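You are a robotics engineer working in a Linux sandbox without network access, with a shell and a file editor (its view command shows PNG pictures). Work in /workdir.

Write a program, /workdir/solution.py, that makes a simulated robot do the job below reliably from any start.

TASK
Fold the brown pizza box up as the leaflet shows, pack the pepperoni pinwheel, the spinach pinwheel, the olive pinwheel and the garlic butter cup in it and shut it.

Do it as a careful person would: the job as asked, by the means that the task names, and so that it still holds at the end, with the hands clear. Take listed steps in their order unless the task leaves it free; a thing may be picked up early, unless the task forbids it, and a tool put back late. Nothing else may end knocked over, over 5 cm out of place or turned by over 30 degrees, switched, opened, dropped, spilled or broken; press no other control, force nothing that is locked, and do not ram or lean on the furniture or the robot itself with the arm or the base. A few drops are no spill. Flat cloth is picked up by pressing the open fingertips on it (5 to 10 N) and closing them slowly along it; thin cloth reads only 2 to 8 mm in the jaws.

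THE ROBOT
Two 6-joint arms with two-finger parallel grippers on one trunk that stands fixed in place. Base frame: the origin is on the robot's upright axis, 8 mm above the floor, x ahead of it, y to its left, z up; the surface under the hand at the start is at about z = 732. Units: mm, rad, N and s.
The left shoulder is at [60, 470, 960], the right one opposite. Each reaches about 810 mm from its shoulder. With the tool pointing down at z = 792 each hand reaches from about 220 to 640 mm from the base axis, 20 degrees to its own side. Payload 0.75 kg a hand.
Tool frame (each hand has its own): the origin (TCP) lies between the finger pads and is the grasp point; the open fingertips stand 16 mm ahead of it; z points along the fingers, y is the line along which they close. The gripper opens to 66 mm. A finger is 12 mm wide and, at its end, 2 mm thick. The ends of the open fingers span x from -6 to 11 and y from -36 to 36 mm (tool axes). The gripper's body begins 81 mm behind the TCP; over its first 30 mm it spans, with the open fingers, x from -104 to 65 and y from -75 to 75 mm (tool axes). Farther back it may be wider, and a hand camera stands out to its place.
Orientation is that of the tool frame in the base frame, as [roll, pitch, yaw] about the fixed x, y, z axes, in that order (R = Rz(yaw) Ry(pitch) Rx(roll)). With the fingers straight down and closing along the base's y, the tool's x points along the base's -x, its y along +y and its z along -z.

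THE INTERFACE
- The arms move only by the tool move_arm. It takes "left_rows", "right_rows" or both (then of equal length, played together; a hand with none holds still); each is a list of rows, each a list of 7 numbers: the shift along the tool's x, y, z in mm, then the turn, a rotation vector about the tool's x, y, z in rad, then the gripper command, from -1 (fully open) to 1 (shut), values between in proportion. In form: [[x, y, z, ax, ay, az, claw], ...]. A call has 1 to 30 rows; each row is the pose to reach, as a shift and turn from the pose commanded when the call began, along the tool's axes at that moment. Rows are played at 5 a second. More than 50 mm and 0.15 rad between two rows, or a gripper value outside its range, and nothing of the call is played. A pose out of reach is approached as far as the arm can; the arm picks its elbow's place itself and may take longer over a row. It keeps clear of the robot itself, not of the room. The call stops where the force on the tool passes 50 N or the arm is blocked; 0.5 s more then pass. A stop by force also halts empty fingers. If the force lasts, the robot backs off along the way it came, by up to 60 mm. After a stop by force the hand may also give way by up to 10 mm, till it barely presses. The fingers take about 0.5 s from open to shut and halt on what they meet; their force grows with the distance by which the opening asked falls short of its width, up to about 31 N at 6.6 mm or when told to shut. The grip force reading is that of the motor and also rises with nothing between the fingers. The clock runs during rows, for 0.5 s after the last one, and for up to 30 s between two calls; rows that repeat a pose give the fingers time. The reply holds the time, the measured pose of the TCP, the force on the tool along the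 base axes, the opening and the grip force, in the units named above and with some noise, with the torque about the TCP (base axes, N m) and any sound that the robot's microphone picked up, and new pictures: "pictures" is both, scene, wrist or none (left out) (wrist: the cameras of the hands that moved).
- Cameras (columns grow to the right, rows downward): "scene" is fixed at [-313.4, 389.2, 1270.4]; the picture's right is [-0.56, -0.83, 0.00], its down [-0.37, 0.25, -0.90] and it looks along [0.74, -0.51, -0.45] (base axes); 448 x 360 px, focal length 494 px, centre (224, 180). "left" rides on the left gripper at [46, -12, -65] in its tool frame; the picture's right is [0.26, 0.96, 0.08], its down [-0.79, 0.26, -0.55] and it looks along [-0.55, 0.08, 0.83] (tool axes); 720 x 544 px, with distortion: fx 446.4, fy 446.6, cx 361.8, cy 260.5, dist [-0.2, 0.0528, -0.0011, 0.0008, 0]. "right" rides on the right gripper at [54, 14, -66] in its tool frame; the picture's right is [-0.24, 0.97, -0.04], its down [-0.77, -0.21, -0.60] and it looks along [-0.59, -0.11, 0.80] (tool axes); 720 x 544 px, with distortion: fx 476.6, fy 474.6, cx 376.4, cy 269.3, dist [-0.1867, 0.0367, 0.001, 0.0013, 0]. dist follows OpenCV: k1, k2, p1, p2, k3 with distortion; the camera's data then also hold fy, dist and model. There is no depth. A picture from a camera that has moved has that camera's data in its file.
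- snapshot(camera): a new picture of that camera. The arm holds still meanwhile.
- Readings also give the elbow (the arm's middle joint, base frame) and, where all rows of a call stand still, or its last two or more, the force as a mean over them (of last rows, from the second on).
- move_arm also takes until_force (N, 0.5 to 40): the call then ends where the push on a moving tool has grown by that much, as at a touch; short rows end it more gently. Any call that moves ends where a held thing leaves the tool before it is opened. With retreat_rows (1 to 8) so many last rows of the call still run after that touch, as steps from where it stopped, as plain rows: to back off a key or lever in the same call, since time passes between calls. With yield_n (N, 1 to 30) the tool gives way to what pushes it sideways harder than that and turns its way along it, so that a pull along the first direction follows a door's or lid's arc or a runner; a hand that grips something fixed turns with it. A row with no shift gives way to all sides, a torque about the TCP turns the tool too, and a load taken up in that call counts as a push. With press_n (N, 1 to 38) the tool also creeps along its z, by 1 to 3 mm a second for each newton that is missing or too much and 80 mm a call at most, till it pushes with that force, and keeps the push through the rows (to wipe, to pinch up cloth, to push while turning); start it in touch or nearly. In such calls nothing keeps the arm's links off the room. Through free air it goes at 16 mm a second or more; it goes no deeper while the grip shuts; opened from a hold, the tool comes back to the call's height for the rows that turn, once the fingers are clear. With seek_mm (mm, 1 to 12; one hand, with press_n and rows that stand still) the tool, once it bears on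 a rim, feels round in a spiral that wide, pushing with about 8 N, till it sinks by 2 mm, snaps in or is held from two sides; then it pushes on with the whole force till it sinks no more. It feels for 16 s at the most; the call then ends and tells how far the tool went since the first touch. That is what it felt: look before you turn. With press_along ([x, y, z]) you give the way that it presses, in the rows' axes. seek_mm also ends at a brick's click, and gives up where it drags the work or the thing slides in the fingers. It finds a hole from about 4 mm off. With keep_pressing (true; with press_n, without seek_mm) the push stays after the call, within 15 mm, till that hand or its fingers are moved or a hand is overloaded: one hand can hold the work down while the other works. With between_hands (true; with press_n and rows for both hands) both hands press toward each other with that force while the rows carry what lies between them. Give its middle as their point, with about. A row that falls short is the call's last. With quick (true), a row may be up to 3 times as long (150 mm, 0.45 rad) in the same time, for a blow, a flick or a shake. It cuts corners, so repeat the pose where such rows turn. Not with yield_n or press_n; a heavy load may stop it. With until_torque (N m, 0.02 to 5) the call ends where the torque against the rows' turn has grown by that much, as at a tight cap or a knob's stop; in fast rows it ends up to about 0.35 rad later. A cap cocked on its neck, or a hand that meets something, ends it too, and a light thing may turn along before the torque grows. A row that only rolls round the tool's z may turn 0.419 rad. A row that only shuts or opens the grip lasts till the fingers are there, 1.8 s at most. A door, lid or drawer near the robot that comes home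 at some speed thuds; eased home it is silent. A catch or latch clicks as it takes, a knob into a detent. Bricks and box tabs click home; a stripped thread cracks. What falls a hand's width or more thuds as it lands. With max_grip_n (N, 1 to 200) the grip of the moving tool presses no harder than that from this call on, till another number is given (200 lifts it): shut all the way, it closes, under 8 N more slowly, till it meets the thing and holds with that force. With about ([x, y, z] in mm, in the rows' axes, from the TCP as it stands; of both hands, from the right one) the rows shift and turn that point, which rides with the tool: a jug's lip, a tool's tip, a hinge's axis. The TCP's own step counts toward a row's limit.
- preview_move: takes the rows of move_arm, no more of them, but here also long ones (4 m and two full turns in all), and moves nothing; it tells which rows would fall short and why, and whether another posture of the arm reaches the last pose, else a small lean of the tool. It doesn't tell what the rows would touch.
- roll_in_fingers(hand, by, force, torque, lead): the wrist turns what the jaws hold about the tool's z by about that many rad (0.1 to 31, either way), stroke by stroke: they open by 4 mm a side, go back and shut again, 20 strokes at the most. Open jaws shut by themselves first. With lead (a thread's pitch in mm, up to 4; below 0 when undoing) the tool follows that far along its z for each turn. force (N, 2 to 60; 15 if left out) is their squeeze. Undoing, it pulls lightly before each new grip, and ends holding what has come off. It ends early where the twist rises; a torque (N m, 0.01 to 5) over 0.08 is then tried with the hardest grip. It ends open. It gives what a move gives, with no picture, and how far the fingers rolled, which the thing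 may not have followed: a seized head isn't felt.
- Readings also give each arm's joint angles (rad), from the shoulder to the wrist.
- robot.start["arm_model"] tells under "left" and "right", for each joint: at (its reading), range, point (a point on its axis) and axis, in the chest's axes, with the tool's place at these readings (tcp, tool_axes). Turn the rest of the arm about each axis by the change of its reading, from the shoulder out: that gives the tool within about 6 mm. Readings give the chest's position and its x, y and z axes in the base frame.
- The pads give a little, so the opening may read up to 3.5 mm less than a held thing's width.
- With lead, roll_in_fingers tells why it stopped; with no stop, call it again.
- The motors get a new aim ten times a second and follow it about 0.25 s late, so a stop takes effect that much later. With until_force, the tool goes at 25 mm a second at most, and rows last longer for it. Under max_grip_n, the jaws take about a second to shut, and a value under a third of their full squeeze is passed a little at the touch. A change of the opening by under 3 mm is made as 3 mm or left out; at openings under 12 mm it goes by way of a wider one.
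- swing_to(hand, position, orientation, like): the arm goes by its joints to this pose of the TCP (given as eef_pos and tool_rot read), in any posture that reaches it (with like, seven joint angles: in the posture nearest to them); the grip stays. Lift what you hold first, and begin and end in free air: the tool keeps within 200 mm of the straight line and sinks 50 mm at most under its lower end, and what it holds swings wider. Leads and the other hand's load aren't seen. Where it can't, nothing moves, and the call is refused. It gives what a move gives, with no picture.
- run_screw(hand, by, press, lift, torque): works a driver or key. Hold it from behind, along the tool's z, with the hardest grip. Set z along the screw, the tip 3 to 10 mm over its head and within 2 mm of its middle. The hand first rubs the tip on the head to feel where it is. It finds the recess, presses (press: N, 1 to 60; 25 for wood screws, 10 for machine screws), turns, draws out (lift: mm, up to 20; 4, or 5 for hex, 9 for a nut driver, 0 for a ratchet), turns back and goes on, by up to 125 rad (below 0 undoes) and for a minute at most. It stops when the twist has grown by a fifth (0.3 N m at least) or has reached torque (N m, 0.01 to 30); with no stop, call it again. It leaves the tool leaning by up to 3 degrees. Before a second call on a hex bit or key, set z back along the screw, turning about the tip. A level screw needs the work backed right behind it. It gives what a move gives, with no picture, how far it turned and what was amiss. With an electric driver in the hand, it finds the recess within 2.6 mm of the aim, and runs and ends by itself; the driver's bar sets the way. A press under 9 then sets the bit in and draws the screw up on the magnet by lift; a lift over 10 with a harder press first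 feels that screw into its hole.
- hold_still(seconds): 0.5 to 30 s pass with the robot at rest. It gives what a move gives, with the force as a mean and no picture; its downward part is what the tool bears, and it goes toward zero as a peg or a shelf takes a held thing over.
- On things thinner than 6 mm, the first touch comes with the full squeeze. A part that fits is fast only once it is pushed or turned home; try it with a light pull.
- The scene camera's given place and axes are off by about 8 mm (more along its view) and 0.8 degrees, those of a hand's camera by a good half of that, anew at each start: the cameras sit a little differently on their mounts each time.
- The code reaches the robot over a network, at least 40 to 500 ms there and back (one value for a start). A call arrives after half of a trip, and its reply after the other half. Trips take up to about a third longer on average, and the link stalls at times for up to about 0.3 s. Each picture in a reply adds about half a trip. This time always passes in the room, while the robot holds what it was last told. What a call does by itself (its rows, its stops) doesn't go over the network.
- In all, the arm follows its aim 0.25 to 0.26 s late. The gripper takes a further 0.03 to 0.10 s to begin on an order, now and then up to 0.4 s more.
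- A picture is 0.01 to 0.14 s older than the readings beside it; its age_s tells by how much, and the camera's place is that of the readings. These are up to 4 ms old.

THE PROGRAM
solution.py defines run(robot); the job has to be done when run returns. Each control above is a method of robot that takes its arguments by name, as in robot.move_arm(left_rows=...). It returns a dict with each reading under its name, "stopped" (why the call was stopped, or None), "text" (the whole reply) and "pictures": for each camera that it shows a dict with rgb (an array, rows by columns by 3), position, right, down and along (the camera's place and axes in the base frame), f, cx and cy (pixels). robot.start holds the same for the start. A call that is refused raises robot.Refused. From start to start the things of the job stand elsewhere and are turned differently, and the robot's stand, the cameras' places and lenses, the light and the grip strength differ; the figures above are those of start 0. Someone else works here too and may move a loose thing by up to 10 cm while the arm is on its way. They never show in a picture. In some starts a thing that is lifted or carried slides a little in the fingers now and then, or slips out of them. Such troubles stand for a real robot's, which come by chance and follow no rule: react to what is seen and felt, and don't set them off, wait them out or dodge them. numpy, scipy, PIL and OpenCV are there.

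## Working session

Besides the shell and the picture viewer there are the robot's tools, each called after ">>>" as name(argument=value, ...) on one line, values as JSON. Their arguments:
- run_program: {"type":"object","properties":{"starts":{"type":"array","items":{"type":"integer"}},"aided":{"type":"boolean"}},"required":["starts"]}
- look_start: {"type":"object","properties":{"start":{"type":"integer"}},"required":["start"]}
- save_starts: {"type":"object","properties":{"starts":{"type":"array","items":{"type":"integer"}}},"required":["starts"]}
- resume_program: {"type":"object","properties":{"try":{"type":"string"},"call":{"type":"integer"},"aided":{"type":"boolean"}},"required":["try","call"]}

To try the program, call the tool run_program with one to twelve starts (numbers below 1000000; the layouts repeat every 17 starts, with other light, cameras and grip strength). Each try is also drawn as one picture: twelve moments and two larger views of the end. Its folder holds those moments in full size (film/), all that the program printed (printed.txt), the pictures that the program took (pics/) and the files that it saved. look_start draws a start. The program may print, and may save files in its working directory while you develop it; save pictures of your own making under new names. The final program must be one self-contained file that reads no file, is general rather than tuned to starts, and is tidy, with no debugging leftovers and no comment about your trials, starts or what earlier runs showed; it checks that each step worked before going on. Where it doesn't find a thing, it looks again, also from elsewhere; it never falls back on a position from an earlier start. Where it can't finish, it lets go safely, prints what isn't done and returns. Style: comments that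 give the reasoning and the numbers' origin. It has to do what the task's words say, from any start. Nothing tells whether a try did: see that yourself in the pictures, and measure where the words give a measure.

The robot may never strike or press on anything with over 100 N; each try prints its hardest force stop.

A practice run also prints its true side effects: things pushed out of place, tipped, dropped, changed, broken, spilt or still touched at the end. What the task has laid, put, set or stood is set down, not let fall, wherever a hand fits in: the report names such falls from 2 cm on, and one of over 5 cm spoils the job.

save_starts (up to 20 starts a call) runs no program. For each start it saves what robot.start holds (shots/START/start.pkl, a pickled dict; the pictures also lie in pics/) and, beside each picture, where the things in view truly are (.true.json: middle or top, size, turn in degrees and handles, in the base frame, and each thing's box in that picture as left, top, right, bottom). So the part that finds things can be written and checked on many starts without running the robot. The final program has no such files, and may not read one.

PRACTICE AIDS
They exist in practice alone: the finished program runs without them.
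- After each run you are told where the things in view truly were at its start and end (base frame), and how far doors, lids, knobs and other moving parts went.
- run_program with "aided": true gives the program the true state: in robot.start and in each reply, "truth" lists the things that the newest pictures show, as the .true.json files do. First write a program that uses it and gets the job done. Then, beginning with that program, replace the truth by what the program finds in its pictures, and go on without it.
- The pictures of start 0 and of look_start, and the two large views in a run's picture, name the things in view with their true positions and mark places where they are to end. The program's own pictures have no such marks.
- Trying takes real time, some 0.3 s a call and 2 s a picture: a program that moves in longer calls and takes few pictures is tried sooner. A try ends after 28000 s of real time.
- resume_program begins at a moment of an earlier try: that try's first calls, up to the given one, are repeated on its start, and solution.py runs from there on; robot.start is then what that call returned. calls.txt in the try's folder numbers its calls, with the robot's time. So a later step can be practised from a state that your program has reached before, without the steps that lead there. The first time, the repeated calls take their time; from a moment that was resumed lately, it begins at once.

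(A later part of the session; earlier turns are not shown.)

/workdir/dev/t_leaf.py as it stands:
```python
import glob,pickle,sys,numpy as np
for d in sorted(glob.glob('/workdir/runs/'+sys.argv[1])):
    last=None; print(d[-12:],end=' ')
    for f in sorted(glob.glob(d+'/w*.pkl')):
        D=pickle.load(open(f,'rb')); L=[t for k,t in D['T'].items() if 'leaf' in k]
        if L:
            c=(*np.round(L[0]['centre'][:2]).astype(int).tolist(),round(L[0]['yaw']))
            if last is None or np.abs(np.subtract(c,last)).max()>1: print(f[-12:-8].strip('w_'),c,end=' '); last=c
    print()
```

>>> run_program(starts=[137,136,138,139,140,142,144,164], aided=true)

```text
start 137: the program ran to its end; ended at 1144 s after 427 calls; force stops 3, the hardest at 58 N; side effects: none; picture: runs/075_start137/film.png
truly, at the start (base frame, mm): brown pizza box middle [345.0, -270.0, 751.0], turned 179.0 degrees; pepperoni pinwheel middle [613.0, -96.0, 760.0], turned 67.0 degrees; brown pizza box inside top [345.0, -272.0, 753.0], turned 179.0 degrees; spinach pinwheel middle [459.0, 129.0, 760.0], turned -42.0 degrees; olive pinwheel middle [411.0, -7.0, 760.0], turned -5.0 degrees; garlic butter cup middle [283.0, -8.0, 760.0], turned 86.0 degrees; brown pizza box left side middle [462.0, -273.0, 751.0], turned to 0.0 degrees (shut 90.0, open 0.0); brown pizza box inner wall middle [348.0, -91.0, 751.0], turned to 0.0 degrees (shut 90.0, open 0.0); brown pizza box back wall middle [342.0, -392.0, 751.0], turned to -0.0 degrees (shut 90.0, open 0.0); brown pizza box left back ear middle [459.0, -394.0, 751.0], turned to 0.0 degrees (shut 90.0, open 0.0); brown pizza box front wall middle [347.0, -148.0, 751.0], turned to -0.0 degrees (shut 90.0,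 open 0.0); brown pizza box wall top middle [348.0, -119.0, 751.0], turned to -0.0 degrees (shut 90.0, open 0.0); brown pizza box left front ear middle [464.0, -150.0, 751.0], turned to -0.0 degrees (shut 90.0, open 0.0); brown pizza box right side middle [228.0, -268.0, 751.0], turned to 0.0 degrees (shut 90.0, open 0.0); brown pizza box right front ear middle [230.0, -145.0, 751.0], turned to -0.0 degrees (shut 90.0, open 0.0); brown pizza box right back ear middle [225.0, -390.0, 751.0], turned to 0.0 degrees (shut 90.0, open 0.0)
truly, at the end (base frame, mm): brown pizza box middle [372.0, -58.0, 752.0], turned 177.0 degrees; brown pizza box inside top [372.0, -59.0, 753.0], turned 177.0 degrees; garlic butter cup middle [570.0, 395.0, 760.0], turned 143.0 degrees; brown pizza box inner wall middle [383.0, 122.0, 752.0], turned to 0.2 degrees (shut 90.0, open 0.0); brown pizza box lid flap middle [351.0, -409.0, 752.0], turned to 0.1 degrees (shut 90.0, open 0.0); brown pizza box wall top middle [381.0, 93.0, 752.0], turned to -0.2 degrees (shut 90.0, open 0.0); brown pizza box front wall middle [379.0, 64.0, 752.0], turned to 0.0 degrees (shut 90.0, open 0.0); brown pizza box left front ear middle [446.0, 33.0, 783.0], turned to 86.2 degrees (shut 90.0, open 0.0); brown pizza box lid middle [358.0, -296.0, 751.0], turned to 0.0 degrees (shut 90.0, open 0.0); brown pizza box right front ear middle [310.0, 41.0, 783.0], turned to 86.3 degrees (shut 90.0, open 0.0); brown pizza box left lid wing middle [464.0, -306.0, 752.0], turned to 0.1 degrees (shut 90.0, open 0.0); brown pizza box right lid wing middle [251.0, -293.0, 752.0], turned to 0.0 degrees (shut 90.0, open 0.0); brown pizza box left side middle [469.0, -63.0, 777.0], turned to 77.0 degrees (shut 90.0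, open 0.0); brown pizza box right side middle [275.0, -52.0, 777.0], turned to 78.0 degrees (shut 90.0, open 0.0); brown pizza box back wall middle [365.0, -180.0, 751.0], turned to -0.0 degrees (shut 90.0, open 0.0); brown pizza box right back ear middle [265.0, -173.0, 776.0], turned to -6.3 degrees (shut 90.0, open 0.0)
truly, parts that move: brown pizza box left side turns from 90 (shut) to 0 (open) degrees: 0 at the start, 0 to 141.6 on the way, 77 at the end; brown pizza box inner wall turns from 90 (shut) to 0 (open) degrees: 0 at the start, -0.2 to 0.2 on the way, 0.2 at the end; brown pizza box back wall turns from 90 (shut) to 0 (open) degrees: -0 at the start, -0 to -0 on the way, -0 at the end; brown pizza box left back ear turns from 90 (shut) to 0 (open) degrees: 0 at the start, -14.6 to 158.8 on the way, 93.9 at the end; brown pizza box front wall turns from 90 (shut) to 0 (open) degrees: -0 at the start, -0 to 0.3 on the way, 0 at the end; brown pizza box wall top turns from 90 (shut) to 0 (open) degrees: -0 at the start, -0.2 to -0 on the way, -0.2 at the end; brown pizza box left front ear turns from 90 (shut) to 0 (open) degrees: -0 at the start, -14.7 to 147.3 on the way, 86.2 at the end; brown pizza box right side turns from 90 (shut) to 0 (open) degrees: 0 at the start, 0 to 142.7 on the way, 78 at the end

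start 136: the program ran to its end; ended at 2074 s after 711 calls; force stops 0; side effects: none; picture: runs/075_start136/film.png
truly, at the start (base frame, mm): brown pizza box middle [339.0, -142.0, 733.0], turned 172.0 degrees; pepperoni pinwheel middle [563.0, 156.0, 742.0], turned 90.0 degrees; brown pizza box inside top [338.0, -144.0, 735.0], turned 172.0 degrees; garlic butter cup middle [390.0, 123.0, 743.0], turned -80.0 degrees; brown pizza box left side middle [455.0, -158.0, 733.0], turned to 0.0 degrees (shut 90.0, open 0.0); brown pizza box front wall middle [356.0, -21.0, 733.0], turned to -0.0 degrees (shut 90.0, open 0.0); brown pizza box left front ear middle [472.0, -37.0, 733.0], turned to -0.0 degrees (shut 90.0, open 0.0); brown pizza box back wall middle [321.0, -263.0, 733.0], turned to -0.0 degrees (shut 90.0, open 0.0); brown pizza box left back ear middle [437.0, -279.0, 733.0], turned to 0.0 degrees (shut 90.0, open 0.0); brown pizza box wall top middle [360.0, 8.0, 733.0], turned to -0.0 degrees (shut 90.0, open 0.0); brown pizza box inner wall middle [364.0, 36.0, 733.0], turned to 0.0 degrees (shut 90.0, open 0.0); brown pizza box lid middle [305.0, -379.0, 733.0], turned to 0.0 degrees (shut 90.0, open 0.0); brown pizza box left lid wing middle [411.0, -397.0, 733.0], turned to 0.0 degrees (shut 90.0, open 0.0); pizza box leaflet middle [743.0, -100.0, 864.0], turned -84.0 degrees; brown pizza box lid flap middle [289.0, -490.0, 733.0], turned to 0.0 degrees (shut 90.0, open 0.0)
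truly, at the end (base frame, mm): brown pizza box middle [388.0, 72.0, 733.0], turned -180.0 degrees; brown pizza box wall top middle [388.0, 166.0, 784.0], turned to 91.6 degrees (shut 90.0, open 0.0); brown pizza box front wall middle [388.0, 169.0, 759.0], turned to 89.5 degrees (shut 90.0, open 0.0); brown pizza box lid flap middle [388.0, 158.0, 767.0], turned to 88.1 degrees (shut 90.0, open 0.0); brown pizza box inner wall middle [388.0, 162.0, 759.0], turned to 87.6 degrees (shut 90.0, open 0.0); brown pizza box lid middle [388.0, 65.0, 786.0], turned to 91.4 degrees (shut 90.0, open 0.0); brown pizza box right lid wing middle [301.0, 68.0, 766.0], turned to 87.9 degrees (shut 90.0, open 0.0); brown pizza box right side middle [297.0, 72.0, 759.0], turned to 89.7 degrees (shut 90.0, open 0.0); brown pizza box left lid wing middle [476.0, 70.0, 766.0], turned to 87.9 degrees (shut 90.0, open 0.0); brown pizza box left side middle [480.0, 73.0, 759.0], turned to 89.7 degrees (shut 90.0, open 0.0); brown pizza box back wall middle [389.0, -25.0, 759.0], turned to 87.4 degrees (shut 90.0, open 0.0)
truly, parts that move: brown pizza box left side turns from 90 (shut) to 0 (open) degrees: 0 at the start, 0 to 139.8 on the way, 89.7 at the end; brown pizza box front wall turns from 90 (shut) to 0 (open) degrees: -0 at the start, -0 to 93.8 on the way, 89.5 at the end; brown pizza box left front ear turns from 90 (shut) to 0 (open) degrees: -0 at the start, -10.9 to 147.7 on the way, 89.6 at the end; brown pizza box back wall turns from 90 (shut) to 0 (open) degrees: -0 at the start, -0 to 90.7 on the way, 87.4 at the end; brown pizza box left back ear turns from 90 (shut) to 0 (open) degrees: 0 at the start, -10.9 to 159.8 on the way, 89.5 at the end; brown pizza box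 wall top turns from 90 (shut) to 0 (open) degrees: -0 at the start, -0.1 to 97.9 on the way, 91.6 at the end; brown pizza box inner wall turns from 90 (shut) to 0 (open) degrees: 0 at the start, 0 to 112.4 on the way, 87.6 at the end; brown pizza box lid turns from 90 (shut) to 0 (open) degrees: 0 at the start, 0 to 91.4 on the way, 91.4 at the end

start 138: the program ran to its end; ended at 2771 s after 926 calls; force stops 0; side effects: none; picture: runs/075_start138/film.png
truly, at the start (base frame, mm): brown pizza box middle [401.0, -199.0, 733.0], turned -171.0 degrees; pepperoni pinwheel middle [393.0, 88.0, 742.0], turned 67.0 degrees; brown pizza box inside top [401.0, -201.0, 735.0], turned -171.0 degrees; spinach pinwheel middle [531.0, 28.0, 742.0], turned -34.0 degrees; olive pinwheel middle [521.0, 147.0, 742.0], turned -123.0 degrees; garlic butter cup middle [300.0, 163.0, 742.0], turned -142.0 degrees; brown pizza box front wall middle [382.0, -78.0, 733.0], turned to -0.0 degrees (shut 90.0, open 0.0); brown pizza box right side middle [285.0, -217.0, 733.0], turned to 0.0 degrees (shut 90.0, open 0.0); brown pizza box wall top middle [377.0, -50.0, 733.0], turned to -0.0 degrees (shut 90.0, open 0.0); brown pizza box right front ear middle [266.0, -96.0, 733.0], turned to -0.0 degrees (shut 90.0, open 0.0); brown pizza box left side middle [517.0, -180.0, 733.0], turned to 0.0 degrees (shut 90.0, open 0.0); brown pizza box inner wall middle [373.0, -22.0, 733.0], turned to 0.0 degrees (shut 90.0, open 0.0); brown pizza box back wall middle [420.0, -320.0, 733.0], turned to -0.0 degrees (shut 90.0, open 0.0); brown pizza box left front ear middle [497.0, -59.0, 733.0], turned to -0.0 degrees (shut 90.0, open 0.0); brown pizza box right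 back ear middle [305.0, -338.0, 733.0], turned to 0.0 degrees (shut 90.0, open 0.0); brown pizza box left back ear middle [536.0, -301.0, 733.0], turned to 0.0 degrees (shut 90.0, open 0.0)
truly, at the end (base frame, mm): brown pizza box middle [390.0, 73.0, 733.0], turned 179.0 degrees; brown pizza box wall top middle [391.0, 167.0, 784.0], turned to 93.3 degrees (shut 90.0, open 0.0); brown pizza box front wall middle [391.0, 170.0, 759.0], turned to 89.5 degrees (shut 90.0, open 0.0); brown pizza box lid flap middle [391.0, 158.0, 763.0], turned to 87.3 degrees (shut 90.0, open 0.0); brown pizza box inner wall middle [391.0, 163.0, 759.0], turned to 85.8 degrees (shut 90.0, open 0.0); brown pizza box lid middle [390.0, 66.0, 784.0], turned to 92.4 degrees (shut 90.0, open 0.0); brown pizza box right lid wing middle [303.0, 70.0, 764.0], turned to 89.7 degrees (shut 90.0, open 0.0); brown pizza box right side middle [298.0, 74.0, 759.0], turned to 89.6 degrees (shut 90.0, open 0.0); brown pizza box left lid wing middle [476.0, 69.0, 764.0], turned to 92.3 degrees (shut 90.0, open 0.0); brown pizza box left side middle [481.0, 72.0, 759.0], turned to 89.6 degrees (shut 90.0, open 0.0); brown pizza box back wall middle [389.0, -25.0, 759.0], turned to 87.5 degrees (shut 90.0, open 0.0); pizza box leaflet middle [749.0, -165.0, 864.0], turned -85.0 degrees
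truly, parts that move: brown pizza box front wall turns from 90 (shut) to 0 (open) degrees: -0 at the start, -0 to 90.6 on the way, 89.5 at the end; brown pizza box right side turns from 90 (shut) to 0 (open) degrees: 0 at the start, 0 to 145.2 on the way, 89.6 at the end; brown pizza box wall top turns from 90 (shut) to 0 (open) degrees: -0 at the start, -0.1 to 97.3 on the way, 93.3 at the end; brown pizza box right front ear turns from 90 (shut) to 0 (open) degrees: -0 at the start, -25 to 147.3 on the way, 89.6 at the end; brown pizza box left side turns from 90 (shut) to 0 (open) degrees: 0 at the start, 0 to 144.6 on the way, 89.6 at the end; brown pizza box inner wall turns from 90 (shut) to 0 (open) degrees: 0 at the start, 0 to 107.6 on the way, 85.8 at the end; brown pizza box back wall turns from 90 (shut) to 0 (open) degrees: -0 at the start, -0 to 90.5 on the way, 87.5 at the end; brown pizza box left front ear turns from 90 (shut) to 0 (open) degrees: -0 at the start, -23.3 to 147.5 on the way, 89.6 at the end

start 139: the program ran to its end; ended at 1931 s after 750 calls; force stops 0; side effects: none; picture: runs/075_start139/film.png
truly, at the start (base frame, mm): brown pizza box middle [360.0, -194.0, 741.0], turned 173.0 degrees; pepperoni pinwheel middle [554.0, -16.0, 750.0], turned 12.0 degrees; brown pizza box inside top [360.0, -196.0, 743.0], turned 173.0 degrees; spinach pinwheel middle [535.0, 82.0, 750.0], turned -54.0 degrees; olive pinwheel middle [447.0, 56.0, 750.0], turned -76.0 degrees; garlic butter cup middle [286.0, 87.0, 751.0], turned -168.0 degrees; brown pizza box inner wall middle [383.0, -16.0, 741.0], turned to 0.0 degrees (shut 90.0, open 0.0); brown pizza box wall top middle [379.0, -44.0, 741.0], turned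 to -0.0 degrees (shut 90.0, open 0.0); brown pizza box front wall middle [376.0, -73.0, 741.0], turned to -0.0 degrees (shut 90.0, open 0.0); brown pizza box back wall middle [345.0, -316.0, 741.0], turned to -0.0 degrees (shut 90.0, open 0.0); brown pizza box left side middle [476.0, -209.0, 741.0], turned to 0.0 degrees (shut 90.0, open 0.0); brown pizza box left front ear middle [492.0, -87.0, 741.0], turned to -0.0 degrees (shut 90.0, open 0.0); brown pizza box left back ear middle [461.0, -330.0, 741.0], turned to 0.0 degrees (shut 90.0, open 0.0); brown pizza box lid middle [330.0, -432.0, 741.0], turned to 0.0 degrees (shut 90.0, open 0.0); brown pizza box right lid wing middle [223.0, -421.0, 741.0], turned to 0.0 degrees (shut 90.0, open 0.0); pizza box leaflet middle [648.0, -302.0, 872.0], turned -87.0 degrees
truly, at the end (base frame, mm): brown pizza box middle [391.0, 78.0, 741.0], turned 180.0 degrees; brown pizza box wall top middle [391.0, 172.0, 792.0], turned to 91.3 degrees (shut 90.0, open 0.0); brown pizza box front wall middle [391.0, 175.0, 767.0], turned to 89.4 degrees (shut 90.0, open 0.0); brown pizza box lid flap middle [391.0, 163.0, 774.0], turned to 88.2 degrees (shut 90.0, open 0.0); brown pizza box inner wall middle [391.0, 168.0, 767.0], turned to 87.9 degrees (shut 90.0, open 0.0); brown pizza box lid middle [391.0, 71.0, 794.0], turned to 91.4 degrees (shut 90.0, open 0.0); pizza box leaflet middle [648.0, -302.0, 872.0], turned -87.0 degrees; brown pizza box right lid wing middle [307.0, 75.0, 774.0], turned to 97.6 degrees (shut 90.0, open 0.0); brown pizza box right side middle [299.0, 78.0, 767.0], turned to 89.5 degrees (shut 90.0, open 0.0); brown pizza box left lid wing middle [477.0, 75.0, 774.0], turned to 92.0 degrees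 (shut 90.0, open 0.0); brown pizza box left side middle [483.0, 78.0, 767.0], turned to 89.5 degrees (shut 90.0, open 0.0); brown pizza box back wall middle [391.0, -20.0, 767.0], turned to 87.6 degrees (shut 90.0, open 0.0)
truly, parts that move: brown pizza box inner wall turns from 90 (shut) to 0 (open) degrees: 0 at the start, 0 to 111.5 on the way, 87.9 at the end; brown pizza box wall top turns from 90 (shut) to 0 (open) degrees: -0 at the start, -0.1 to 97.2 on the way, 91.3 at the end; brown pizza box front wall turns from 90 (shut) to 0 (open) degrees: -0 at the start, -0 to 91.4 on the way, 89.4 at the end; brown pizza box back wall turns from 90 (shut) to 0 (open) degrees: -0 at the start, -0 to 90.6 on the way, 87.6 at the end; brown pizza box left side turns from 90 (shut) to 0 (open) degrees: 0 at the start, 0 to 139 on the way, 89.5 at the end; brown pizza box left front ear turns from 90 (shut) to 0 (open) degrees: -0 at the start, -9.1 to 148.6 on the way, 89.6 at the end; brown pizza box left back ear turns from 90 (shut) to 0 (open) degrees: 0 at the start, -9.1 to 160.8 on the way, 91.2 at the end; brown pizza box lid turns from 90 (shut) to 0 (open) degrees: 0 at the start, 0 to 91.5 on the way, 91.4 at the end

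start 140: the program ran to its end; ended at 2582 s after 919 calls; force stops 0; side effects: side order lid is still touched; picture: runs/075_start140/film.png
truly, at the start (base frame, mm): brown pizza box middle [421.0, -136.0, 745.0], turned -170.0 degrees; pepperoni pinwheel middle [293.0, 83.0, 753.0], turned 144.0 degrees; brown pizza box inside top [421.0, -138.0, 747.0], turned -170.0 degrees; spinach pinwheel middle [373.0, 191.0, 753.0], turned 77.0 degrees; olive pinwheel middle [643.0, 177.0, 753.0], turned -59.0 degrees; garlic butter cup middle [454.0, 172.0, 754.0], turned -47.0 degrees; brown pizza box right side middle [306.0, -156.0, 745.0], turned to 0.0 degrees (shut 90.0, open 0.0); brown pizza box right front ear middle [285.0, -35.0, 745.0], turned to -0.0 degrees (shut 90.0, open 0.0); brown pizza box front wall middle [401.0, -16.0, 745.0], turned to -0.0 degrees (shut 90.0, open 0.0); brown pizza box wall top middle [396.0, 13.0, 745.0], turned to -0.0 degrees (shut 90.0, open 0.0); brown pizza box inner wall middle [391.0, 41.0, 745.0], turned to 0.0 degrees (shut 90.0, open 0.0); brown pizza box right back ear middle [326.0, -276.0, 745.0], turned to 0.0 degrees (shut 90.0, open 0.0); brown pizza box back wall middle [442.0, -257.0, 745.0], turned to -0.0 degrees (shut 90.0, open 0.0); brown pizza box left side middle [537.0, -117.0, 745.0], turned to 0.0 degrees (shut 90.0, open 0.0); brown pizza box left front ear middle [516.0, 4.0, 745.0], turned to -0.0 degrees (shut 90.0, open 0.0); brown pizza box left back ear middle [557.0, -237.0, 745.0], turned to 0.0 degrees (shut 90.0, open 0.0)
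truly, at the end (base frame, mm): brown pizza box middle [383.0, 134.0, 745.0], turned 165.0 degrees; brown pizza box inside top [383.0, 132.0, 747.0], turned 165.0 degrees; brown pizza box left lid wing middle [424.0, -128.0, 745.0], turned to 0.1 degrees (shut 90.0, open 0.0); brown pizza box back wall middle [352.0, 16.0, 745.0], turned to -0.0 degrees (shut 90.0, open 0.0); brown pizza box lid middle [321.0, -97.0, 745.0], turned to 0.0 degrees (shut 90.0, open 0.0); brown pizza box left back ear middle [421.0, 29.0, 771.0], turned to 92.7 degrees (shut 90.0, open 0.0); brown pizza box right back ear middle [299.0, 62.0, 771.0], turned to 93.9 degrees (shut 90.0, open 0.0); brown pizza box right lid wing middle [217.0, -73.0, 745.0], turned to 0.2 degrees (shut 90.0, open 0.0); brown pizza box lid flap middle [292.0, -206.0, 745.0], turned to 0.4 degrees (shut 90.0, open 0.0); brown pizza box left side middle [472.0, 110.0, 771.0], turned to 89.4 degrees (shut 90.0, open 0.0); brown pizza box right side middle [295.0, 157.0, 771.0], turned to 89.4 degrees (shut 90.0, open 0.0); pizza box leaflet middle [705.0, -113.0, 876.0], turned -81.0 degrees; brown pizza box wall top middle [407.0, 224.0, 796.0], turned to 91.9 degrees (shut 90.0, open 0.0); brown pizza box front wall middle [408.0, 227.0, 771.0], turned to 89.4 degrees (shut 90.0, open 0.0)
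truly, parts that move: brown pizza box right side turns from 90 (shut) to 0 (open) degrees: 0 at the start, 0 to 145.8 on the way, 89.4 at the end; brown pizza box right front ear turns from 90 (shut) to 0 (open) degrees: -0 at the start, -26.5 to 149.9 on the way, 89.6 at the end; brown pizza box front wall turns from 90 (shut) to 0 (open) degrees: -0 at the start, -0 to 90.6 on the way, 89.4 at the end; brown pizza box wall top turns from 90 (shut) to 0 (open) degrees: -0 at the start, -0.1 to 97.5 on the way, 91.9 at the end; brown pizza box inner wall turns from 90 (shut) to 0 (open) degrees: 0 at the start, -0.1 to 108.2 on the way, 87.2 at the end; brown pizza box right back ear turns from 90 (shut) to 0 (open) degrees: 0 at the start, -26.4 to 159.5 on the way, 93.9 at the end; brown pizza box back wall turns from 90 (shut) to 0 (open) degrees: -0 at the start, -0 to 90.6 on the way, -0 at the end; brown pizza box left side turns from 90 (shut) to 0 (open) degrees: 0 at the start, 0 to 144.6 on the way, 89.4 at the end

start 142: the program ran to its end; ended at 2194 s after 829 calls; force stops 0; side effects: none; picture: runs/075_start142/film.png
truly, at the start (base frame, mm): brown pizza box middle [312.0, -145.0, 750.0], turned 176.0 degrees; pepperoni pinwheel middle [297.0, 173.0, 758.0], turned 30.0 degrees; brown pizza box inside top [312.0, -147.0, 752.0], turned 176.0 degrees; spinach pinwheel middle [305.0, 87.0, 758.0], turned 81.0 degrees; olive pinwheel middle [530.0, 86.0, 758.0], turned -23.0 degrees; garlic butter cup middle [427.0, 187.0, 760.0], turned 34.0 degrees; brown pizza box front wall middle [320.0, -23.0, 750.0], turned to -0.0 degrees (shut 90.0, open 0.0); brown pizza box wall top middle [322.0, 5.0, 750.0], turned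 to -0.0 degrees (shut 90.0, open 0.0); brown pizza box left side middle [429.0, -153.0, 750.0], turned to 0.0 degrees (shut 90.0, open 0.0); brown pizza box left front ear middle [437.0, -31.0, 750.0], turned to -0.0 degrees (shut 90.0, open 0.0); brown pizza box inner wall middle [324.0, 34.0, 750.0], turned to 0.0 degrees (shut 90.0, open 0.0); brown pizza box right side middle [195.0, -138.0, 750.0], turned to 0.0 degrees (shut 90.0, open 0.0); brown pizza box right front ear middle [203.0, -15.0, 750.0], turned to -0.0 degrees (shut 90.0, open 0.0); brown pizza box back wall middle [304.0, -267.0, 750.0], turned to -0.0 degrees (shut 90.0, open 0.0); brown pizza box left back ear middle [421.0, -275.0, 750.0], turned to 0.0 degrees (shut 90.0, open 0.0); brown pizza box right back ear middle [187.0, -259.0, 750.0], turned to 0.0 degrees (shut 90.0, open 0.0)
truly, at the end (base frame, mm): brown pizza box wall top middle [389.0, 161.0, 801.0], turned to 93.6 degrees (shut 90.0, open 0.0); brown pizza box front wall middle [390.0, 165.0, 776.0], turned to 89.5 degrees (shut 90.0, open 0.0); brown pizza box inner wall middle [389.0, 158.0, 776.0], turned to 85.6 degrees (shut 90.0, open 0.0); brown pizza box lid flap middle [389.0, 154.0, 774.0], turned to 88.3 degrees (shut 90.0, open 0.0); brown pizza box lid middle [387.0, 63.0, 798.0], turned to 92.0 degrees (shut 90.0, open 0.0); brown pizza box right side middle [296.0, 70.0, 776.0], turned to 89.6 degrees (shut 90.0, open 0.0); brown pizza box right lid wing middle [300.0, 68.0, 778.0], turned to 88.6 degrees (shut 90.0, open 0.0); brown pizza box left lid wing middle [475.0, 64.0, 778.0], turned to 88.0 degrees (shut 90.0, open 0.0); brown pizza box left side middle [479.0, 66.0, 776.0], turned to 89.6 degrees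 (shut 90.0, open 0.0); pizza box leaflet middle [650.0, -237.0, 882.0], turned -104.0 degrees; brown pizza box back wall middle [385.0, -29.0, 776.0], turned to 90.1 degrees (shut 90.0, open 0.0)
truly, parts that move: brown pizza box front wall turns from 90 (shut) to 0 (open) degrees: -0 at the start, -0 to 91.7 on the way, 89.5 at the end; brown pizza box wall top turns from 90 (shut) to 0 (open) degrees: -0 at the start, -0.1 to 97.6 on the way, 93.6 at the end; brown pizza box left side turns from 90 (shut) to 0 (open) degrees: 0 at the start, 0 to 141.1 on the way, 89.6 at the end; brown pizza box left front ear turns from 90 (shut) to 0 (open) degrees: -0 at the start, -13.6 to 149.4 on the way, 89.6 at the end; brown pizza box inner wall turns from 90 (shut) to 0 (open) degrees: 0 at the start, 0 to 109.5 on the way, 85.6 at the end; brown pizza box right side turns from 90 (shut) to 0 (open) degrees: 0 at the start, 0 to 143.1 on the way, 89.6 at the end; brown pizza box right front ear turns from 90 (shut) to 0 (open) degrees: -0 at the start, -19.4 to 146.7 on the way, 89.6 at the end; brown pizza box back wall turns from 90 (shut) to 0 (open) degrees: -0 at the start, -0 to 90.7 on the way, 90.1 at the end

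start 144: the program ran to its end; ended at 1974 s after 754 calls; force stops 0; side effects: none; picture: runs/075_start144/film.png
truly, at the start (base frame, mm): brown pizza box middle [376.0, -156.0, 745.0], turned 169.0 degrees; pepperoni pinwheel middle [294.0, 85.0, 752.0], turned 6.0 degrees; brown pizza box inside top [375.0, -157.0, 746.0], turned 169.0 degrees; spinach pinwheel middle [510.0, 116.0, 752.0], turned -74.0 degrees; olive pinwheel middle [587.0, 186.0, 752.0], turned 147.0 degrees; garlic butter cup middle [421.0, 72.0, 754.0], turned 77.0 degrees; brown pizza box right side middle [261.0, -133.0, 745.0], turned to 0.0 degrees (shut 90.0, open 0.0); brown pizza box front wall middle [399.0, -36.0, 745.0], turned to -0.0 degrees (shut 90.0, open 0.0); brown pizza box back wall middle [352.0, -276.0, 745.0], turned to -0.0 degrees (shut 90.0, open 0.0); brown pizza box right front ear middle [285.0, -13.0, 745.0], turned to -0.0 degrees (shut 90.0, open 0.0); brown pizza box right back ear middle [237.0, -253.0, 745.0], turned to 0.0 degrees (shut 90.0, open 0.0); brown pizza box wall top middle [405.0, -7.0, 745.0], turned to -0.0 degrees (shut 90.0, open 0.0); brown pizza box left side middle [491.0, -178.0, 745.0], turned to 0.0 degrees (shut 90.0, open 0.0); brown pizza box inner wall middle [410.0, 20.0, 745.0], turned to 0.0 degrees (shut 90.0, open 0.0); brown pizza box left front ear middle [514.0, -58.0, 745.0], turned to -0.0 degrees (shut 90.0, open 0.0); brown pizza box left back ear middle [467.0, -298.0, 745.0], turned to 0.0 degrees (shut 90.0, open 0.0)
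truly, at the end (base frame, mm): brown pizza box middle [386.0, 75.0, 745.0], turned 180.0 degrees; brown pizza box wall top middle [386.0, 168.0, 795.0], turned to 92.9 degrees (shut 90.0, open 0.0); brown pizza box front wall middle [386.0, 171.0, 770.0], turned to 89.5 degrees (shut 90.0, open 0.0); brown pizza box lid flap middle [386.0, 160.0, 778.0], turned to 88.3 degrees (shut 90.0, open 0.0); brown pizza box inner wall middle [386.0, 164.0, 770.0], turned to 86.2 degrees (shut 90.0, open 0.0); brown pizza box lid middle [386.0, 68.0, 797.0], turned to 91.2 degrees (shut 90.0, open 0.0); brown pizza box right lid wing middle [298.0, 72.0, 777.0], turned to 87.9 degrees (shut 90.0, open 0.0); brown pizza box right side middle [294.0, 75.0, 770.0], turned to 89.7 degrees (shut 90.0, open 0.0); brown pizza box left lid wing middle [472.0, 71.0, 777.0], turned to 92.1 degrees (shut 90.0, open 0.0); brown pizza box left side middle [477.0, 74.0, 770.0], turned to 89.6 degrees (shut 90.0, open 0.0); pizza box leaflet middle [673.0, -249.0, 876.0], turned -98.0 degrees; brown pizza box back wall middle [385.0, -23.0, 770.0], turned to 87.6 degrees (shut 90.0, open 0.0)
truly, parts that move: brown pizza box right side turns from 90 (shut) to 0 (open) degrees: 0 at the start, 0 to 141.9 on the way, 89.7 at the end; brown pizza box front wall turns from 90 (shut) to 0 (open) degrees: -0 at the start, -0 to 91.6 on the way, 89.5 at the end; brown pizza box back wall turns from 90 (shut) to 0 (open) degrees: -0 at the start, -0.1 to 90.7 on the way, 87.6 at the end; brown pizza box right front ear turns from 90 (shut) to 0 (open) degrees: -0 at the start, -16.3 to 147.2 on the way, 89.6 at the end; brown pizza box right back ear turns from 90 (shut) to 0 (open) degrees: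 0 at the start, -16.2 to 164 on the way, 91.2 at the end; brown pizza box wall top turns from 90 (shut) to 0 (open) degrees: -0 at the start, -0.1 to 98.2 on the way, 92.9 at the end; brown pizza box left side turns from 90 (shut) to 0 (open) degrees: 0 at the start, 0 to 142.9 on the way, 89.6 at the end; brown pizza box inner wall turns from 90 (shut) to 0 (open) degrees: 0 at the start, 0 to 110.7 on the way, 86.2 at the end

start 164: the program ran to its end; ended at 1224 s after 491 calls; force stops 0; side effects: none; picture: runs/075_start164/film.png
truly, at the start (base frame, mm): brown pizza box middle [291.0, -163.0, 732.0], turned -179.0 degrees; pepperoni pinwheel middle [449.0, 191.0, 740.0], turned 29.0 degrees; brown pizza box inside top [292.0, -164.0, 733.0], turned -179.0 degrees; spinach pinwheel middle [525.0, 41.0, 740.0], turned -83.0 degrees; olive pinwheel middle [384.0, 157.0, 740.0], turned -150.0 degrees; garlic butter cup middle [243.0, 131.0, 741.0], turned -52.0 degrees; brown pizza box left side middle [409.0, -161.0, 732.0], turned to 0.0 degrees (shut 90.0, open 0.0); brown pizza box left back ear middle [410.0, -283.0, 732.0], turned to 0.0 degrees (shut 90.0, open 0.0); brown pizza box left front ear middle [407.0, -39.0, 732.0], turned to -0.0 degrees (shut 90.0, open 0.0); pizza box leaflet middle [611.0, -264.0, 863.0], turned -87.0 degrees; brown pizza box back wall middle [293.0, -285.0, 732.0], turned to -0.0 degrees (shut 90.0, open 0.0); brown pizza box front wall middle [290.0, -40.0, 732.0], turned to -0.0 degrees (shut 90.0, open 0.0); brown pizza box wall top middle [290.0, -11.0, 732.0], turned to -0.0 degrees (shut 90.0, open 0.0); brown pizza box inner wall middle [290.0, 17.0, 732.0], turned to 0.0 degrees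 (shut 90.0, open 0.0); brown pizza box right side middle [174.0, -164.0, 732.0], turned to 0.0 degrees (shut 90.0, open 0.0); brown pizza box left lid wing middle [401.0, -404.0, 732.0], turned to 0.0 degrees (shut 90.0, open 0.0)
truly, at the end (base frame, mm): brown pizza box middle [401.0, -10.0, 732.0], turned -179.0 degrees; pepperoni pinwheel middle [408.0, 397.0, 740.0], turned 54.0 degrees; brown pizza box inside top [401.0, -12.0, 734.0], turned -179.0 degrees; spinach pinwheel middle [572.0, 482.0, 740.0], turned -40.0 degrees; olive pinwheel middle [491.0, 398.0, 740.0], turned -119.0 degrees; garlic butter cup middle [571.0, 400.0, 741.0], turned 2.0 degrees; brown pizza box lid flap middle [405.0, -362.0, 732.0], turned to 0.1 degrees (shut 90.0, open 0.0); brown pizza box right lid wing middle [297.0, -254.0, 732.0], turned to 0.1 degrees (shut 90.0, open 0.0); brown pizza box lid middle [404.0, -249.0, 732.0], turned to -0.0 degrees (shut 90.0, open 0.0); brown pizza box inner wall middle [399.0, 145.0, 765.0], turned to 0.2 degrees (shut 90.0, open 0.0); brown pizza box left lid wing middle [511.0, -251.0, 732.0], turned to 0.5 degrees (shut 90.0, open 0.0); brown pizza box wall top middle [399.0, 138.0, 737.0], turned to 74.4 degrees (shut 90.0, open 0.0); brown pizza box right back ear middle [333.0, -102.0, 763.0], turned to 94.2 degrees (shut 90.0, open 0.0); brown pizza box back wall middle [402.0, -132.0, 732.0], turned to 0.0 degrees (shut 90.0, open 0.0); pizza box leaflet middle [628.0, -263.0, 863.0], turned -89.0 degrees; brown pizza box front wall middle [399.0, 112.0, 733.0], turned to 2.2 degrees (shut 90.0, open 0.0)
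truly, parts that move: brown pizza box left side turns from 90 (shut) to 0 (open) degrees: 0 at the start, 0 to 144.7 on the way, 77.9 at the end; brown pizza box left back ear turns from 90 (shut) to 0 (open) degrees: 0 at the start, -23.6 to 158 on the way, 93.5 at the end; brown pizza box left front ear turns from 90 (shut) to 0 (open) degrees: -0 at the start, -23.6 to 147.9 on the way, 87.6 at the end; brown pizza box back wall turns from 90 (shut) to 0 (open) degrees: -0 at the start, -0 to -0 on the way, 0 at the end; brown pizza box front wall turns from 90 (shut) to 0 (open) degrees: -0 at the start, -0.1 to 15.3 on the way, 2.2 at the end; brown pizza box wall top turns from 90 (shut) to 0 (open) degrees: -0 at the start, -0.1 to 126.8 on the way, 74.4 at the end; brown pizza box inner wall turns from 90 (shut) to 0 (open) degrees: 0 at the start, 0 to 14.6 on the way, 0.2 at the end; brown pizza box right side turns from 90 (shut) to 0 (open) degrees: 0 at the start, 0 to 145.9 on the way, 78.3 at the end
```

```bash
cd /workdir; ./sm 075 200 14 | grep -v 'L FAIL hold\|^STEP'; python3 dev/t_leaf.py '075*164' | tail -12
```

```text
== runs/075_start136 [711 2073s] END | 388 72 733 yaw 0  front=90 top=92 inner=88 back=87 lid=91 flap=88 fS=90 fFE?90 fBE?90 fW=88 nS=90 nFE?90 nBE=90 nW=88
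== runs/075_start137 [359 944s] DONE fbe | 369 -50 751 yaw -3  fS=77 fFE=86 fBE=94 nS=78 nFE=86 nBE=-6
TROUBLE 365 stopped in row 12 (right hand): the force on the tool passed its limit at 58 N  [('fold_ear', 1330), ('move_box', 1174), ('slide', 1149), ('lplay', 1925)]
TROUBLE 396 stopped in row 12 (right hand): the force on the tool passed its limit at 55 N  [('fold_ear', 1330), ('move_box', 1174), ('slide', 1149), ('lplay', 1925)]
CRASH  in run
<run_path>.Failed: stopped in row 13 (right hand): the force on the tool passed its limit at 58 N 
== runs/075_start138 [926 2771s] END | 390 73 733 yaw -1  front=90 top=93 inner=86 back=88 lid=92 flap=87 fS=90 fFE?90 fBE?90 fW=92 nS=90 nFE?90 nBE=90 nW=90
TROUBLE 675 the near wing does not stand up [('fold_wing', 1525), ('raise_panel', 1312)]
== runs/075_start139 [750 1931s] END | 391 78 741 yaw 0  front=89 top=91 inner=88 back=88 lid=91 flap=88 fS=90 fFE?90 fBE?91 fW=92 nS=90 nFE?90 nBE=92 nW=98
== runs/075_start140 [498 1323s] DONE back | 367 129 745 yaw -2  front=90 top=92 inner=87 flap=1 fS=90 fFE?90 fBE=93 nS=90 nFE?90 nBE=94
TROUBLE 585 the far wing does not stand up [('fold_wing', 1525), ('raise_panel', 1312)]
TROUBLE 752 the far wing does not stand up [('fold_wing', 1525), ('raise_panel', 1312)]
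CRASH Traceback (most recent call last):
<run_path>.Failed: the far wing does not stand up
== runs/075_start142 [829 2194s] END | 387 68 750 yaw -1 tilt -1 front=90 top=94 inner=86 back=90 lid=92 flap=88 fS=90 fFE?90 fBE?94 fW=88 nS=90 nFE?90 nBE=94 nW=89
[672 1755s] L FAIL raise_panel:1311<fold_flap:1531 | 387 173 751 yaw 1  front=90 top=94 inner?86 flap=28 fS=90 fFE?90 fBE=94 fW=86 nS=90 nFE?90 nBE=95 nW=89
== runs/075_start144 [754 1974s] END | 386 75 745 yaw -0  front=90 top=93 inner=86 back=88 lid=91 flap=88 fS=90 fFE?90 fBE?91 fW=92 nS=90 nFE?90 nBE=91 nW=88
[510 1345s] L FAIL raise_panel:1311<fold_wing:1525 | 379 123 745 yaw -3  front=90 top=93 inner?86 flap=1 fS=90 fFE?90 fBE=94 fW=20 nS=90 nFE?90 nBE=97
[611 1577s] L FAIL raise_panel:1311<fold_flap:1531 | 393 175 745 yaw -1  front=90 top=93 inner?86 flap=29 fS=90 fFE?90 fBE=94 fW=92 nS=90 nFE?90 nBE=97 nW=85
== runs/075_start164 [420 1020s] DONE nbe | 399 -48 732 yaw 1  fS=78 fFE=87 fBE=94 nS=78 nFE=88 nBE=94
[464 1155s] L FAIL front_stands:1355<raise_front:1378 | 401 -10 732 yaw 1  front=2 top=74 fS=78 fFE=88 fBE=94 nS=78 nFE=88 nBE=94
[466 1158s] L FAIL look:1050<front_stands:1355 | 401 -10 732 yaw 1  front=2 top=74 fS=78 fFE=88 fBE=94 nS=78 nFE=88 nBE=94
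[468 1162s] L FAIL look:1050<front_stands:1355 | 401 -10 732 yaw 1  front=2 top=74 fS=78 fFE=88 fBE=94 nS=78 nFE=88 nBE=94
[470 1169s] L FAIL look:1050<front_stands:1355 | 401 -10 732 yaw 1  front=2 top=74 fS=78 fFE=88 fBE=94 nS=78 nFE=88 nBE=94
TROUBLE 471 the box cannot be made out [('raise_front', 1378), ('front_stands', 1355), ('look', 1050), ('look_from_above', 1069)]
[482 1198s] L FAIL attempt:1839<run:1950 | 401 -10 732 yaw 1  front=2 top=74 fS?78 fFE=88 fBE?94 nS=78 nFE=88 nBE=94
[486 1206s] L FAIL attempt:1839<run:1950 | 401 -10 732 yaw 1  front=2 top=74 fS?78 fFE=88 fBE=94 nS=78 nFE=88 nBE=94
[490 1219s] L FAIL attempt:1839<run:1950 | 401 -10 732 yaw 1  front=2 top=74 fS?78 fFE?88 fBE?94 nS=78 nFE=88 nBE=94
CRASH Traceback (most recent call last):
<run_path>.Failed: the box cannot be made out
<run_path>.Failed: the box cannot be made out
075_start164 031 (611, -264, -87) 0266 (615, -264, -88) 0280 (618, -264, -89) 0399 (626, -263, -89) 0432 (628, -263, -89) 
```

```bash
cd /workdir && ./lg 075_164 'STEP front' 'ZZZ' 170 | sed -n 10,34p
```

```text
[436 1068s] P move_box:1171 l[-0 151 98] d[-0 1.2 -0.8] F[-4 4 2] g65.5/0.0
[438] L move_box:1172 n198 0.99 e[0.2 -0.7 -0.1]
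[439 1072s] P slide:1148 l[-2 150 2] d[-2.5 0 -2] F[-7 4 14] g65.1/0.1 r[-1 -262 1] d[-1.3 -2.3 -2.5] F[-2 -0 10] g65.5/0.1
[440 1074s] P slide:1149 l[-1 162 3] d[-3.5 0.2 -1] F[4 -2 -2] g65.5/0.1 r[-2 -253 1] d[0.8 -5.2 -2] F[-1 -7 6] g65.5/0.2 | 400 -12 732 yaw 1
[442 1082s] P slide:1154 l[-51 336 179] d[-1.3 -0.8 -1.5] F[4 -3 -1] g65.5/0.0 r[-51 -323 180] d[-0.5 0.3 -0.4] F[-0 -1 -6] g65.9/0.0
[446] L move_box:1175 n580 0.96 e[0.2 -0.9 -0]
[449 1099s] P hold:1117 l[-47 342 182] d[0.5 -0.3 0.8] F[-4 3 -1] g65.5/0.1
[451 1108s] P hold:1118 r[-2 -19 75] d[-1.6 0.2 1.4] F[2 2 2] g65.9/0.1 | 400 -11 732 yaw 1
[452] L hold:1119 n42 0.78 e[0.9 -1.2 -0]
[453 1111s] P hold:1120 r[-1 -20 2] d[-1.2 -0.9 -1.7] F[-8 -7 23] g65.9/0.0
[454 1116s] P prise_up:1208 l[-1 169 74] d[-1.5 -1 0.9] F[2 -0 2] g65.5/0.0
[455] L prise_up:1209 n52 1.00 e[-0.3 0.3 0.1]
[456 1120s] P walk_under:1237 l[10 181 3] d[-3.2 2.6 -0.7] F[-4 2 13] g65.5/0.1
[457 1124s] P walk_under:1240 l[9 172 4] d[-3.7 0.7 -3.3] F[-2 15 -5] g65.9/1.3 r[0 -21 2] d[-1 -0.1 -1.8] F[-5 -16 27] g65.9/0.2
[458 1130s] P walk_under:1241 l[-1 172 9] d[-3 1.7 -3.1] F[5 10 -4] g65.9/1.0 | top=1 inner=1
[459 1135s] P walk_under:1249 l[-0 161 46] d[-2.5 -3.4 3] F[-4 10 -2] g65.9/1.3 r[1 -21 2] d[-0.6 -0.2 -1.9] F[-3 -9 27] g65.9/0.0 | 401 -11 732 yaw 1 front=7 top=17 inne
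[460 1142s] P raise_front:1375 l[-1 71 64] d[-1 -1.5 3.3] F[-5 7 2] g65.9/1.6 | front=15 top=127 inner=8 fFE=90 nFE=90
[462 1153s] P raise_front:1377 l[-2 210 99] d[-1.7 -0.9 -0.9] F[6 -2 -4] g65.5/0.2 | 401 -10 732 yaw 1 front=2 top=74 fFE=88 nFE=88
[463 1155s] P front_stands:1354 l[-2 211 99] d[-2.2 -0.2 -1] F[5 -3 -4] g65.5/0.1
[464 1155s] L FAIL front_stands:1355<raise_front:1378
[466 1158s] L FAIL look:1050<front_stands:1355
[468 1162s] L FAIL look:1050<front_stands:1355
[470 1169s] L FAIL look:1050<front_stands:1355
[474 1176s] P let_go:994 l[-51 341 182] d[-1.4 0.6 0.2] F[4 -3 -2] g65.5/0.0 r[1 -20 3] d[0.2 0.3 0.3] F[-2 -2 3] g65.9/0.1
[475 1178s] P let_go:999 l[-50 343 260] d[-0.1 1.6 -1.7] F[1 0 -3] g65.5/0.0
```

```bash
cd /workdir && for d in runs/069* runs/074* runs/075*; do echo "${d:5} $(awk '/STEP front/,/DONE front/' $d/printed.txt | grep -E 'P (walk_under|raise_front)' | tail -3 | head -3| python3 -c "
import sys,re
for l in sys.stdin: print(*(re.findall(r'd\[.*?\]',l)[:1] if 'walk' in l else []),*[(re.findall(k+r'[=?](-?\d+)',l) or ['0'])[0] for k in('front','top','inner','fFE','fS')],end=' | ')
")"; done | sed 's/  */ /g'
```

```text
069_start123 d[ 1.6 -2.5 4.3] 9 14 14 82 79 | 91 4 1 91 79 | 51 4 1 82 79 | 
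069_start125 d[-1. -3. 2.6] 11 12 11 80 78 | 88 1 1 89 77 | 50 1 1 80 77 | 
069_start130 d[ 1.2 -5.1 3.4] 14 12 11 82 79 | 90 1 1 90 79 | 51 1 1 82 79 | 
069_start134 
069_start135 d[ 0.4 -2.8 2.3] 11 12 11 80 80 | 88 1 1 89 80 | 51 1 1 81 80 | 
074_start123 d[ 2.2 -1.6 4.5] 9 14 13 82 78 | 90 3 1 90 78 | 51 3 1 82 78 | 
074_start137 d[-2.9 -3.8 3. ] 10 14 13 80 77 | 88 3 1 89 76 | 50 3 1 81 76 | 
074_start141 d[ 1.6 -3. 3.7] 10 13 12 82 77 | 87 1 1 89 77 | 50 1 1 82 77 | 
074_start143 d[-0.1 -6.4 3.4] 15 11 10 80 77 | 90 1 1 90 77 | 51 1 1 81 77 | 
074_start147 d[ 0.1 -6.4 3. ] 14 12 10 80 79 | 88 1 1 89 79 | 50 1 1 81 79 | 
074_start149 d[ 0.1 -2. 1.9] 9 14 13 81 78 | 90 1 1 90 78 | 51 1 1 82 78 | 
074_start150 d[-1.9 -3.9 2.7] 10 14 14 85 77 | 89 1 1 89 77 | 50 1 1 85 77 | 
074_start151 d[ 1.8 -3.4 5.1] 12 13 12 80 77 | 89 1 1 89 77 | 50 1 1 81 77 | 
075_start136 d[ 0.3 -3.2 4.8] 12 13 12 87 77 | 88 1 1 89 77 | 50 1 1 88 77 | 
075_start137 
075_start138 d[ 1.6 -5.2 4.7] 13 12 11 87 78 | 87 1 1 89 78 | 49 1 1 88 78 | 
075_start139 d[-0.3 -3. 3.7] 12 13 12 88 76 | 87 1 1 89 76 | 50 1 1 88 76 | 
075_start140 d[ -3.3 -11. 4.4] 20 9 8 87 79 | 89 1 1 89 79 | 50 1 1 88 79 | 
075_start142 d[-2. -3.1 2.7] 11 13 12 88 77 | 87 1 1 89 77 | 50 1 1 89 77 | 
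075_start144 d[ 0.2 -3.4 3.3] 11 13 12 88 77 | 90 1 1 90 77 | 51 1 1 88 77 | 
075_start164 d[-2.5 -3.4 3. ] 7 17 15 87 78 | 15 127 8 90 78 | 2 74 0 88 78 | 
```

```bash
cd /workdir && ./lg 075_137 'STEP nbe' 'TROUBLE' 200 | head -12; ./lg 075_140 'STEP fwing' 'TROUBLE' 180 | head -32
```

```text
STEP nbe call 359
[360 951s] P move_box:1171 r[15 -340 99] d[0.1 -1.3 0.1] F[1 0 3] g65.7/0.0 | 369 -50 751 yaw -3 fS=77 fFE=86 fBE=94 nS=78 nFE=86 nBE=-6
[361 957s] P move_box:1171 l[15 169 99] d[-0.4 -0.6 0.4] F[2 -2 2] g64.0/0.0
[363] L move_box:1172 n102 0.98 e[0.3 -0.7 0.2]
[364 961s] P slide:1148 l[14 181 -1] d[-1.3 1.5 -4.1] F[2 -3 10] g63.8/0.1 r[14 -349 3] d[-1.2 -0.3 0.1] F[-2 0 14] g65.5/0.1
 # 365 ['stopped in row 12 (right hand): the force on the tool passed its limit at 58 N (the readings are from after the stop); the commanded pose is now the measured one']
[365 964s] P slide:1149 l[21 167 -0] d[-18.1 -14 -3.5] F[4 -4 -1] g64.0/0.0 r[16 -346 3] d[-59.5 -1.1 -0.4] F[1 2 10] g65.5/0.0 | 370 -55 752 yaw -3
TROUBLE 365 stopped in row 12 (right hand): the force on the tool passed its limit at 58 N (the readings are from after the stop); the commanded pose is now the measured one [('attempt', 1834), ('fold
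STEP fwing call 498
[500 1329s] P hold:1117 r[-3 -465 169] d[-0.9 -1.1 1.8] F[5 3 0] g66.0/0.1 | 367 129 745 yaw -2 front=90 top=92 inner=87 flap=1 fS=90 fBE=93 nS=90 nBE=94
[501 1334s] P hold:1118 l[-25 -192 73] d[-0.1 0.2 -0.7] F[2 -2 2] g65.8/0.1
[502] L hold:1119 n116 0.96 e[0.1 -2.8 -0.1]
[503 1337s] P hold:1120 l[-25 -191 1] d[-0.4 0.8 -2.4] F[-0 2 25] g65.5/0.1
[505 1347s] P prise_up:1208 r[97 -261 75] d[0.9 1.3 1.6] F[2 1 2] g66.0/0.1
[506] L prise_up:1209 n53 1.00 e[-1.9 -2.7 0.9]
[507 1351s] P walk_under:1237 r[103 -276 -0] d[-1.7 -0.9 -4.1] F[1 1 9] g65.8/0.0
[508 1355s] P walk_under:1240 r[95 -277 7] d[-2.4 -2.2 -0.6] F[18 2 -5] g66.0/0.0 l[-26 -191 1] d[0.5 0.8 -2.3] F[-10 0 20] g65.8/0.1 | 368 129 745 yaw -2 fW=8
[509 1362s] P walk_under:1241 r[77 -254 10] d[-19.5 10.1 -1.6] F[-6 -5 4] g66.0/0.2
[510 1364s] P walk_under:1244 r[96 -264 34] d[0.2 0 2.7] F[-2 -1 -2] g66.0/0.1 l[-25 -190 1] d[1 1.4 -2.4] F[-1 3 24] g66.0/0.4
[512 1370s] P raise_panel:1304 r[121 -264 33] d[-0.6 0.4 1] F[-10 -4 2] g66.0/0.1
[513] L raise_panel:1311 n52 1.00 e[1.4 -2.8 0.5] fW:0/0
[514 1373s] P prise_up:1208 r[98 -260 78] d[1.8 2.2 4.7] F[5 4 -3] g66.0/0.1
[515] L prise_up:1209 n52 1.00 e[-1.5 -3.1 0.7]
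[516 1377s] P walk_under:1237 r[103 -276 -0] d[-1.7 -1.5 -4] F[-0 -0 10] g65.5/0.1
[517 1381s] P walk_under:1240 r[93 -279 5] d[-5.2 -3.9 -2.4] F[15 -4 -5] g66.0/0.2 l[-20 -190 2] d[5.2 1.6 -2] F[-7 -2 20] g66.0/1.1 | 371 129 745 yaw -4 fW=5
[518 1388s] P walk_under:1241 r[75 -253 10] d[-21.2 11.4 -1.6] F[-6 -5 5] g66.0/0.2
[519 1390s] P walk_under:1244 r[98 -263 35] d[2 0.7 3.5] F[5 4 -2] g66.0/0.1 l[-19 -189 1] d[5.9 2.4 -2.5] F[2 2 21] g66.0/0.1
[521 1395s] P raise_panel:1304 r[121 -264 32] d[-0.7 -0.1 0.6] F[-9 -5 2] g66.0/0.0
[522] L raise_panel:1311 n52 1.00 e[1.7 -2.7 0.5] fW:-0/0
[523 1398s] P prise_up:1208 r[97 -261 77] d[0.6 0.9 3.4] F[9 7 -2] g66.0/0.1
[524] L prise_up:1209 n54 1.00 e[-1.3 -2.7 0.7]
[525 1402s] P walk_under:1237 r[104 -275 0] d[-0.4 -0.4 -3.8] F[2 2 9] g65.5/0.0
[526 1406s] P walk_under:1240 r[93 -278 6] d[-4.8 -2.8 -1.7] F[16 -4 -4] g66.0/0.1 l[-16 -189 2] d[6.9 3 -2.2] F[-12 3 21] g66.0/1.0 | 373 129 745 yaw -5 fW=6
[527 1413s] P walk_under:1241 r[73 -252 10] d[-23.4 12.2 -1.5] F[-6 -5 4] g66.0/0.0
[528 1415s] P walk_under:1244 r[96 -264 33] d[0.3 0.2 1.3] F[-0 -0 -2] g66.0/0.1 l[-15 -189 1] d[7 3.5 -2.4] F[4 1 22] g66.0/0.6
[530 1420s] P raise_panel:1304 r[122 -265 32] d[-0.1 -0.5 0.2] F[-9 -4 2] g66.0/0.1
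[531] L raise_panel:1311 n52 1.00 e[1.3 -2.9 0.5] fW:-1/0
[532 1423s] P prise_up:1208 r[96 -261 76] d[-0 0.9 2.4] F[4 3 -2] g66.0/0.1
[533] L prise_up:1209 n53 1.00 e[-1.6 -2.9 0.7]
[534 1428s] P walk_under:1237 r[104 -276 -0] d[-1 -0.9 -3.9] F[-0 2 10] g65.5/0.1
```

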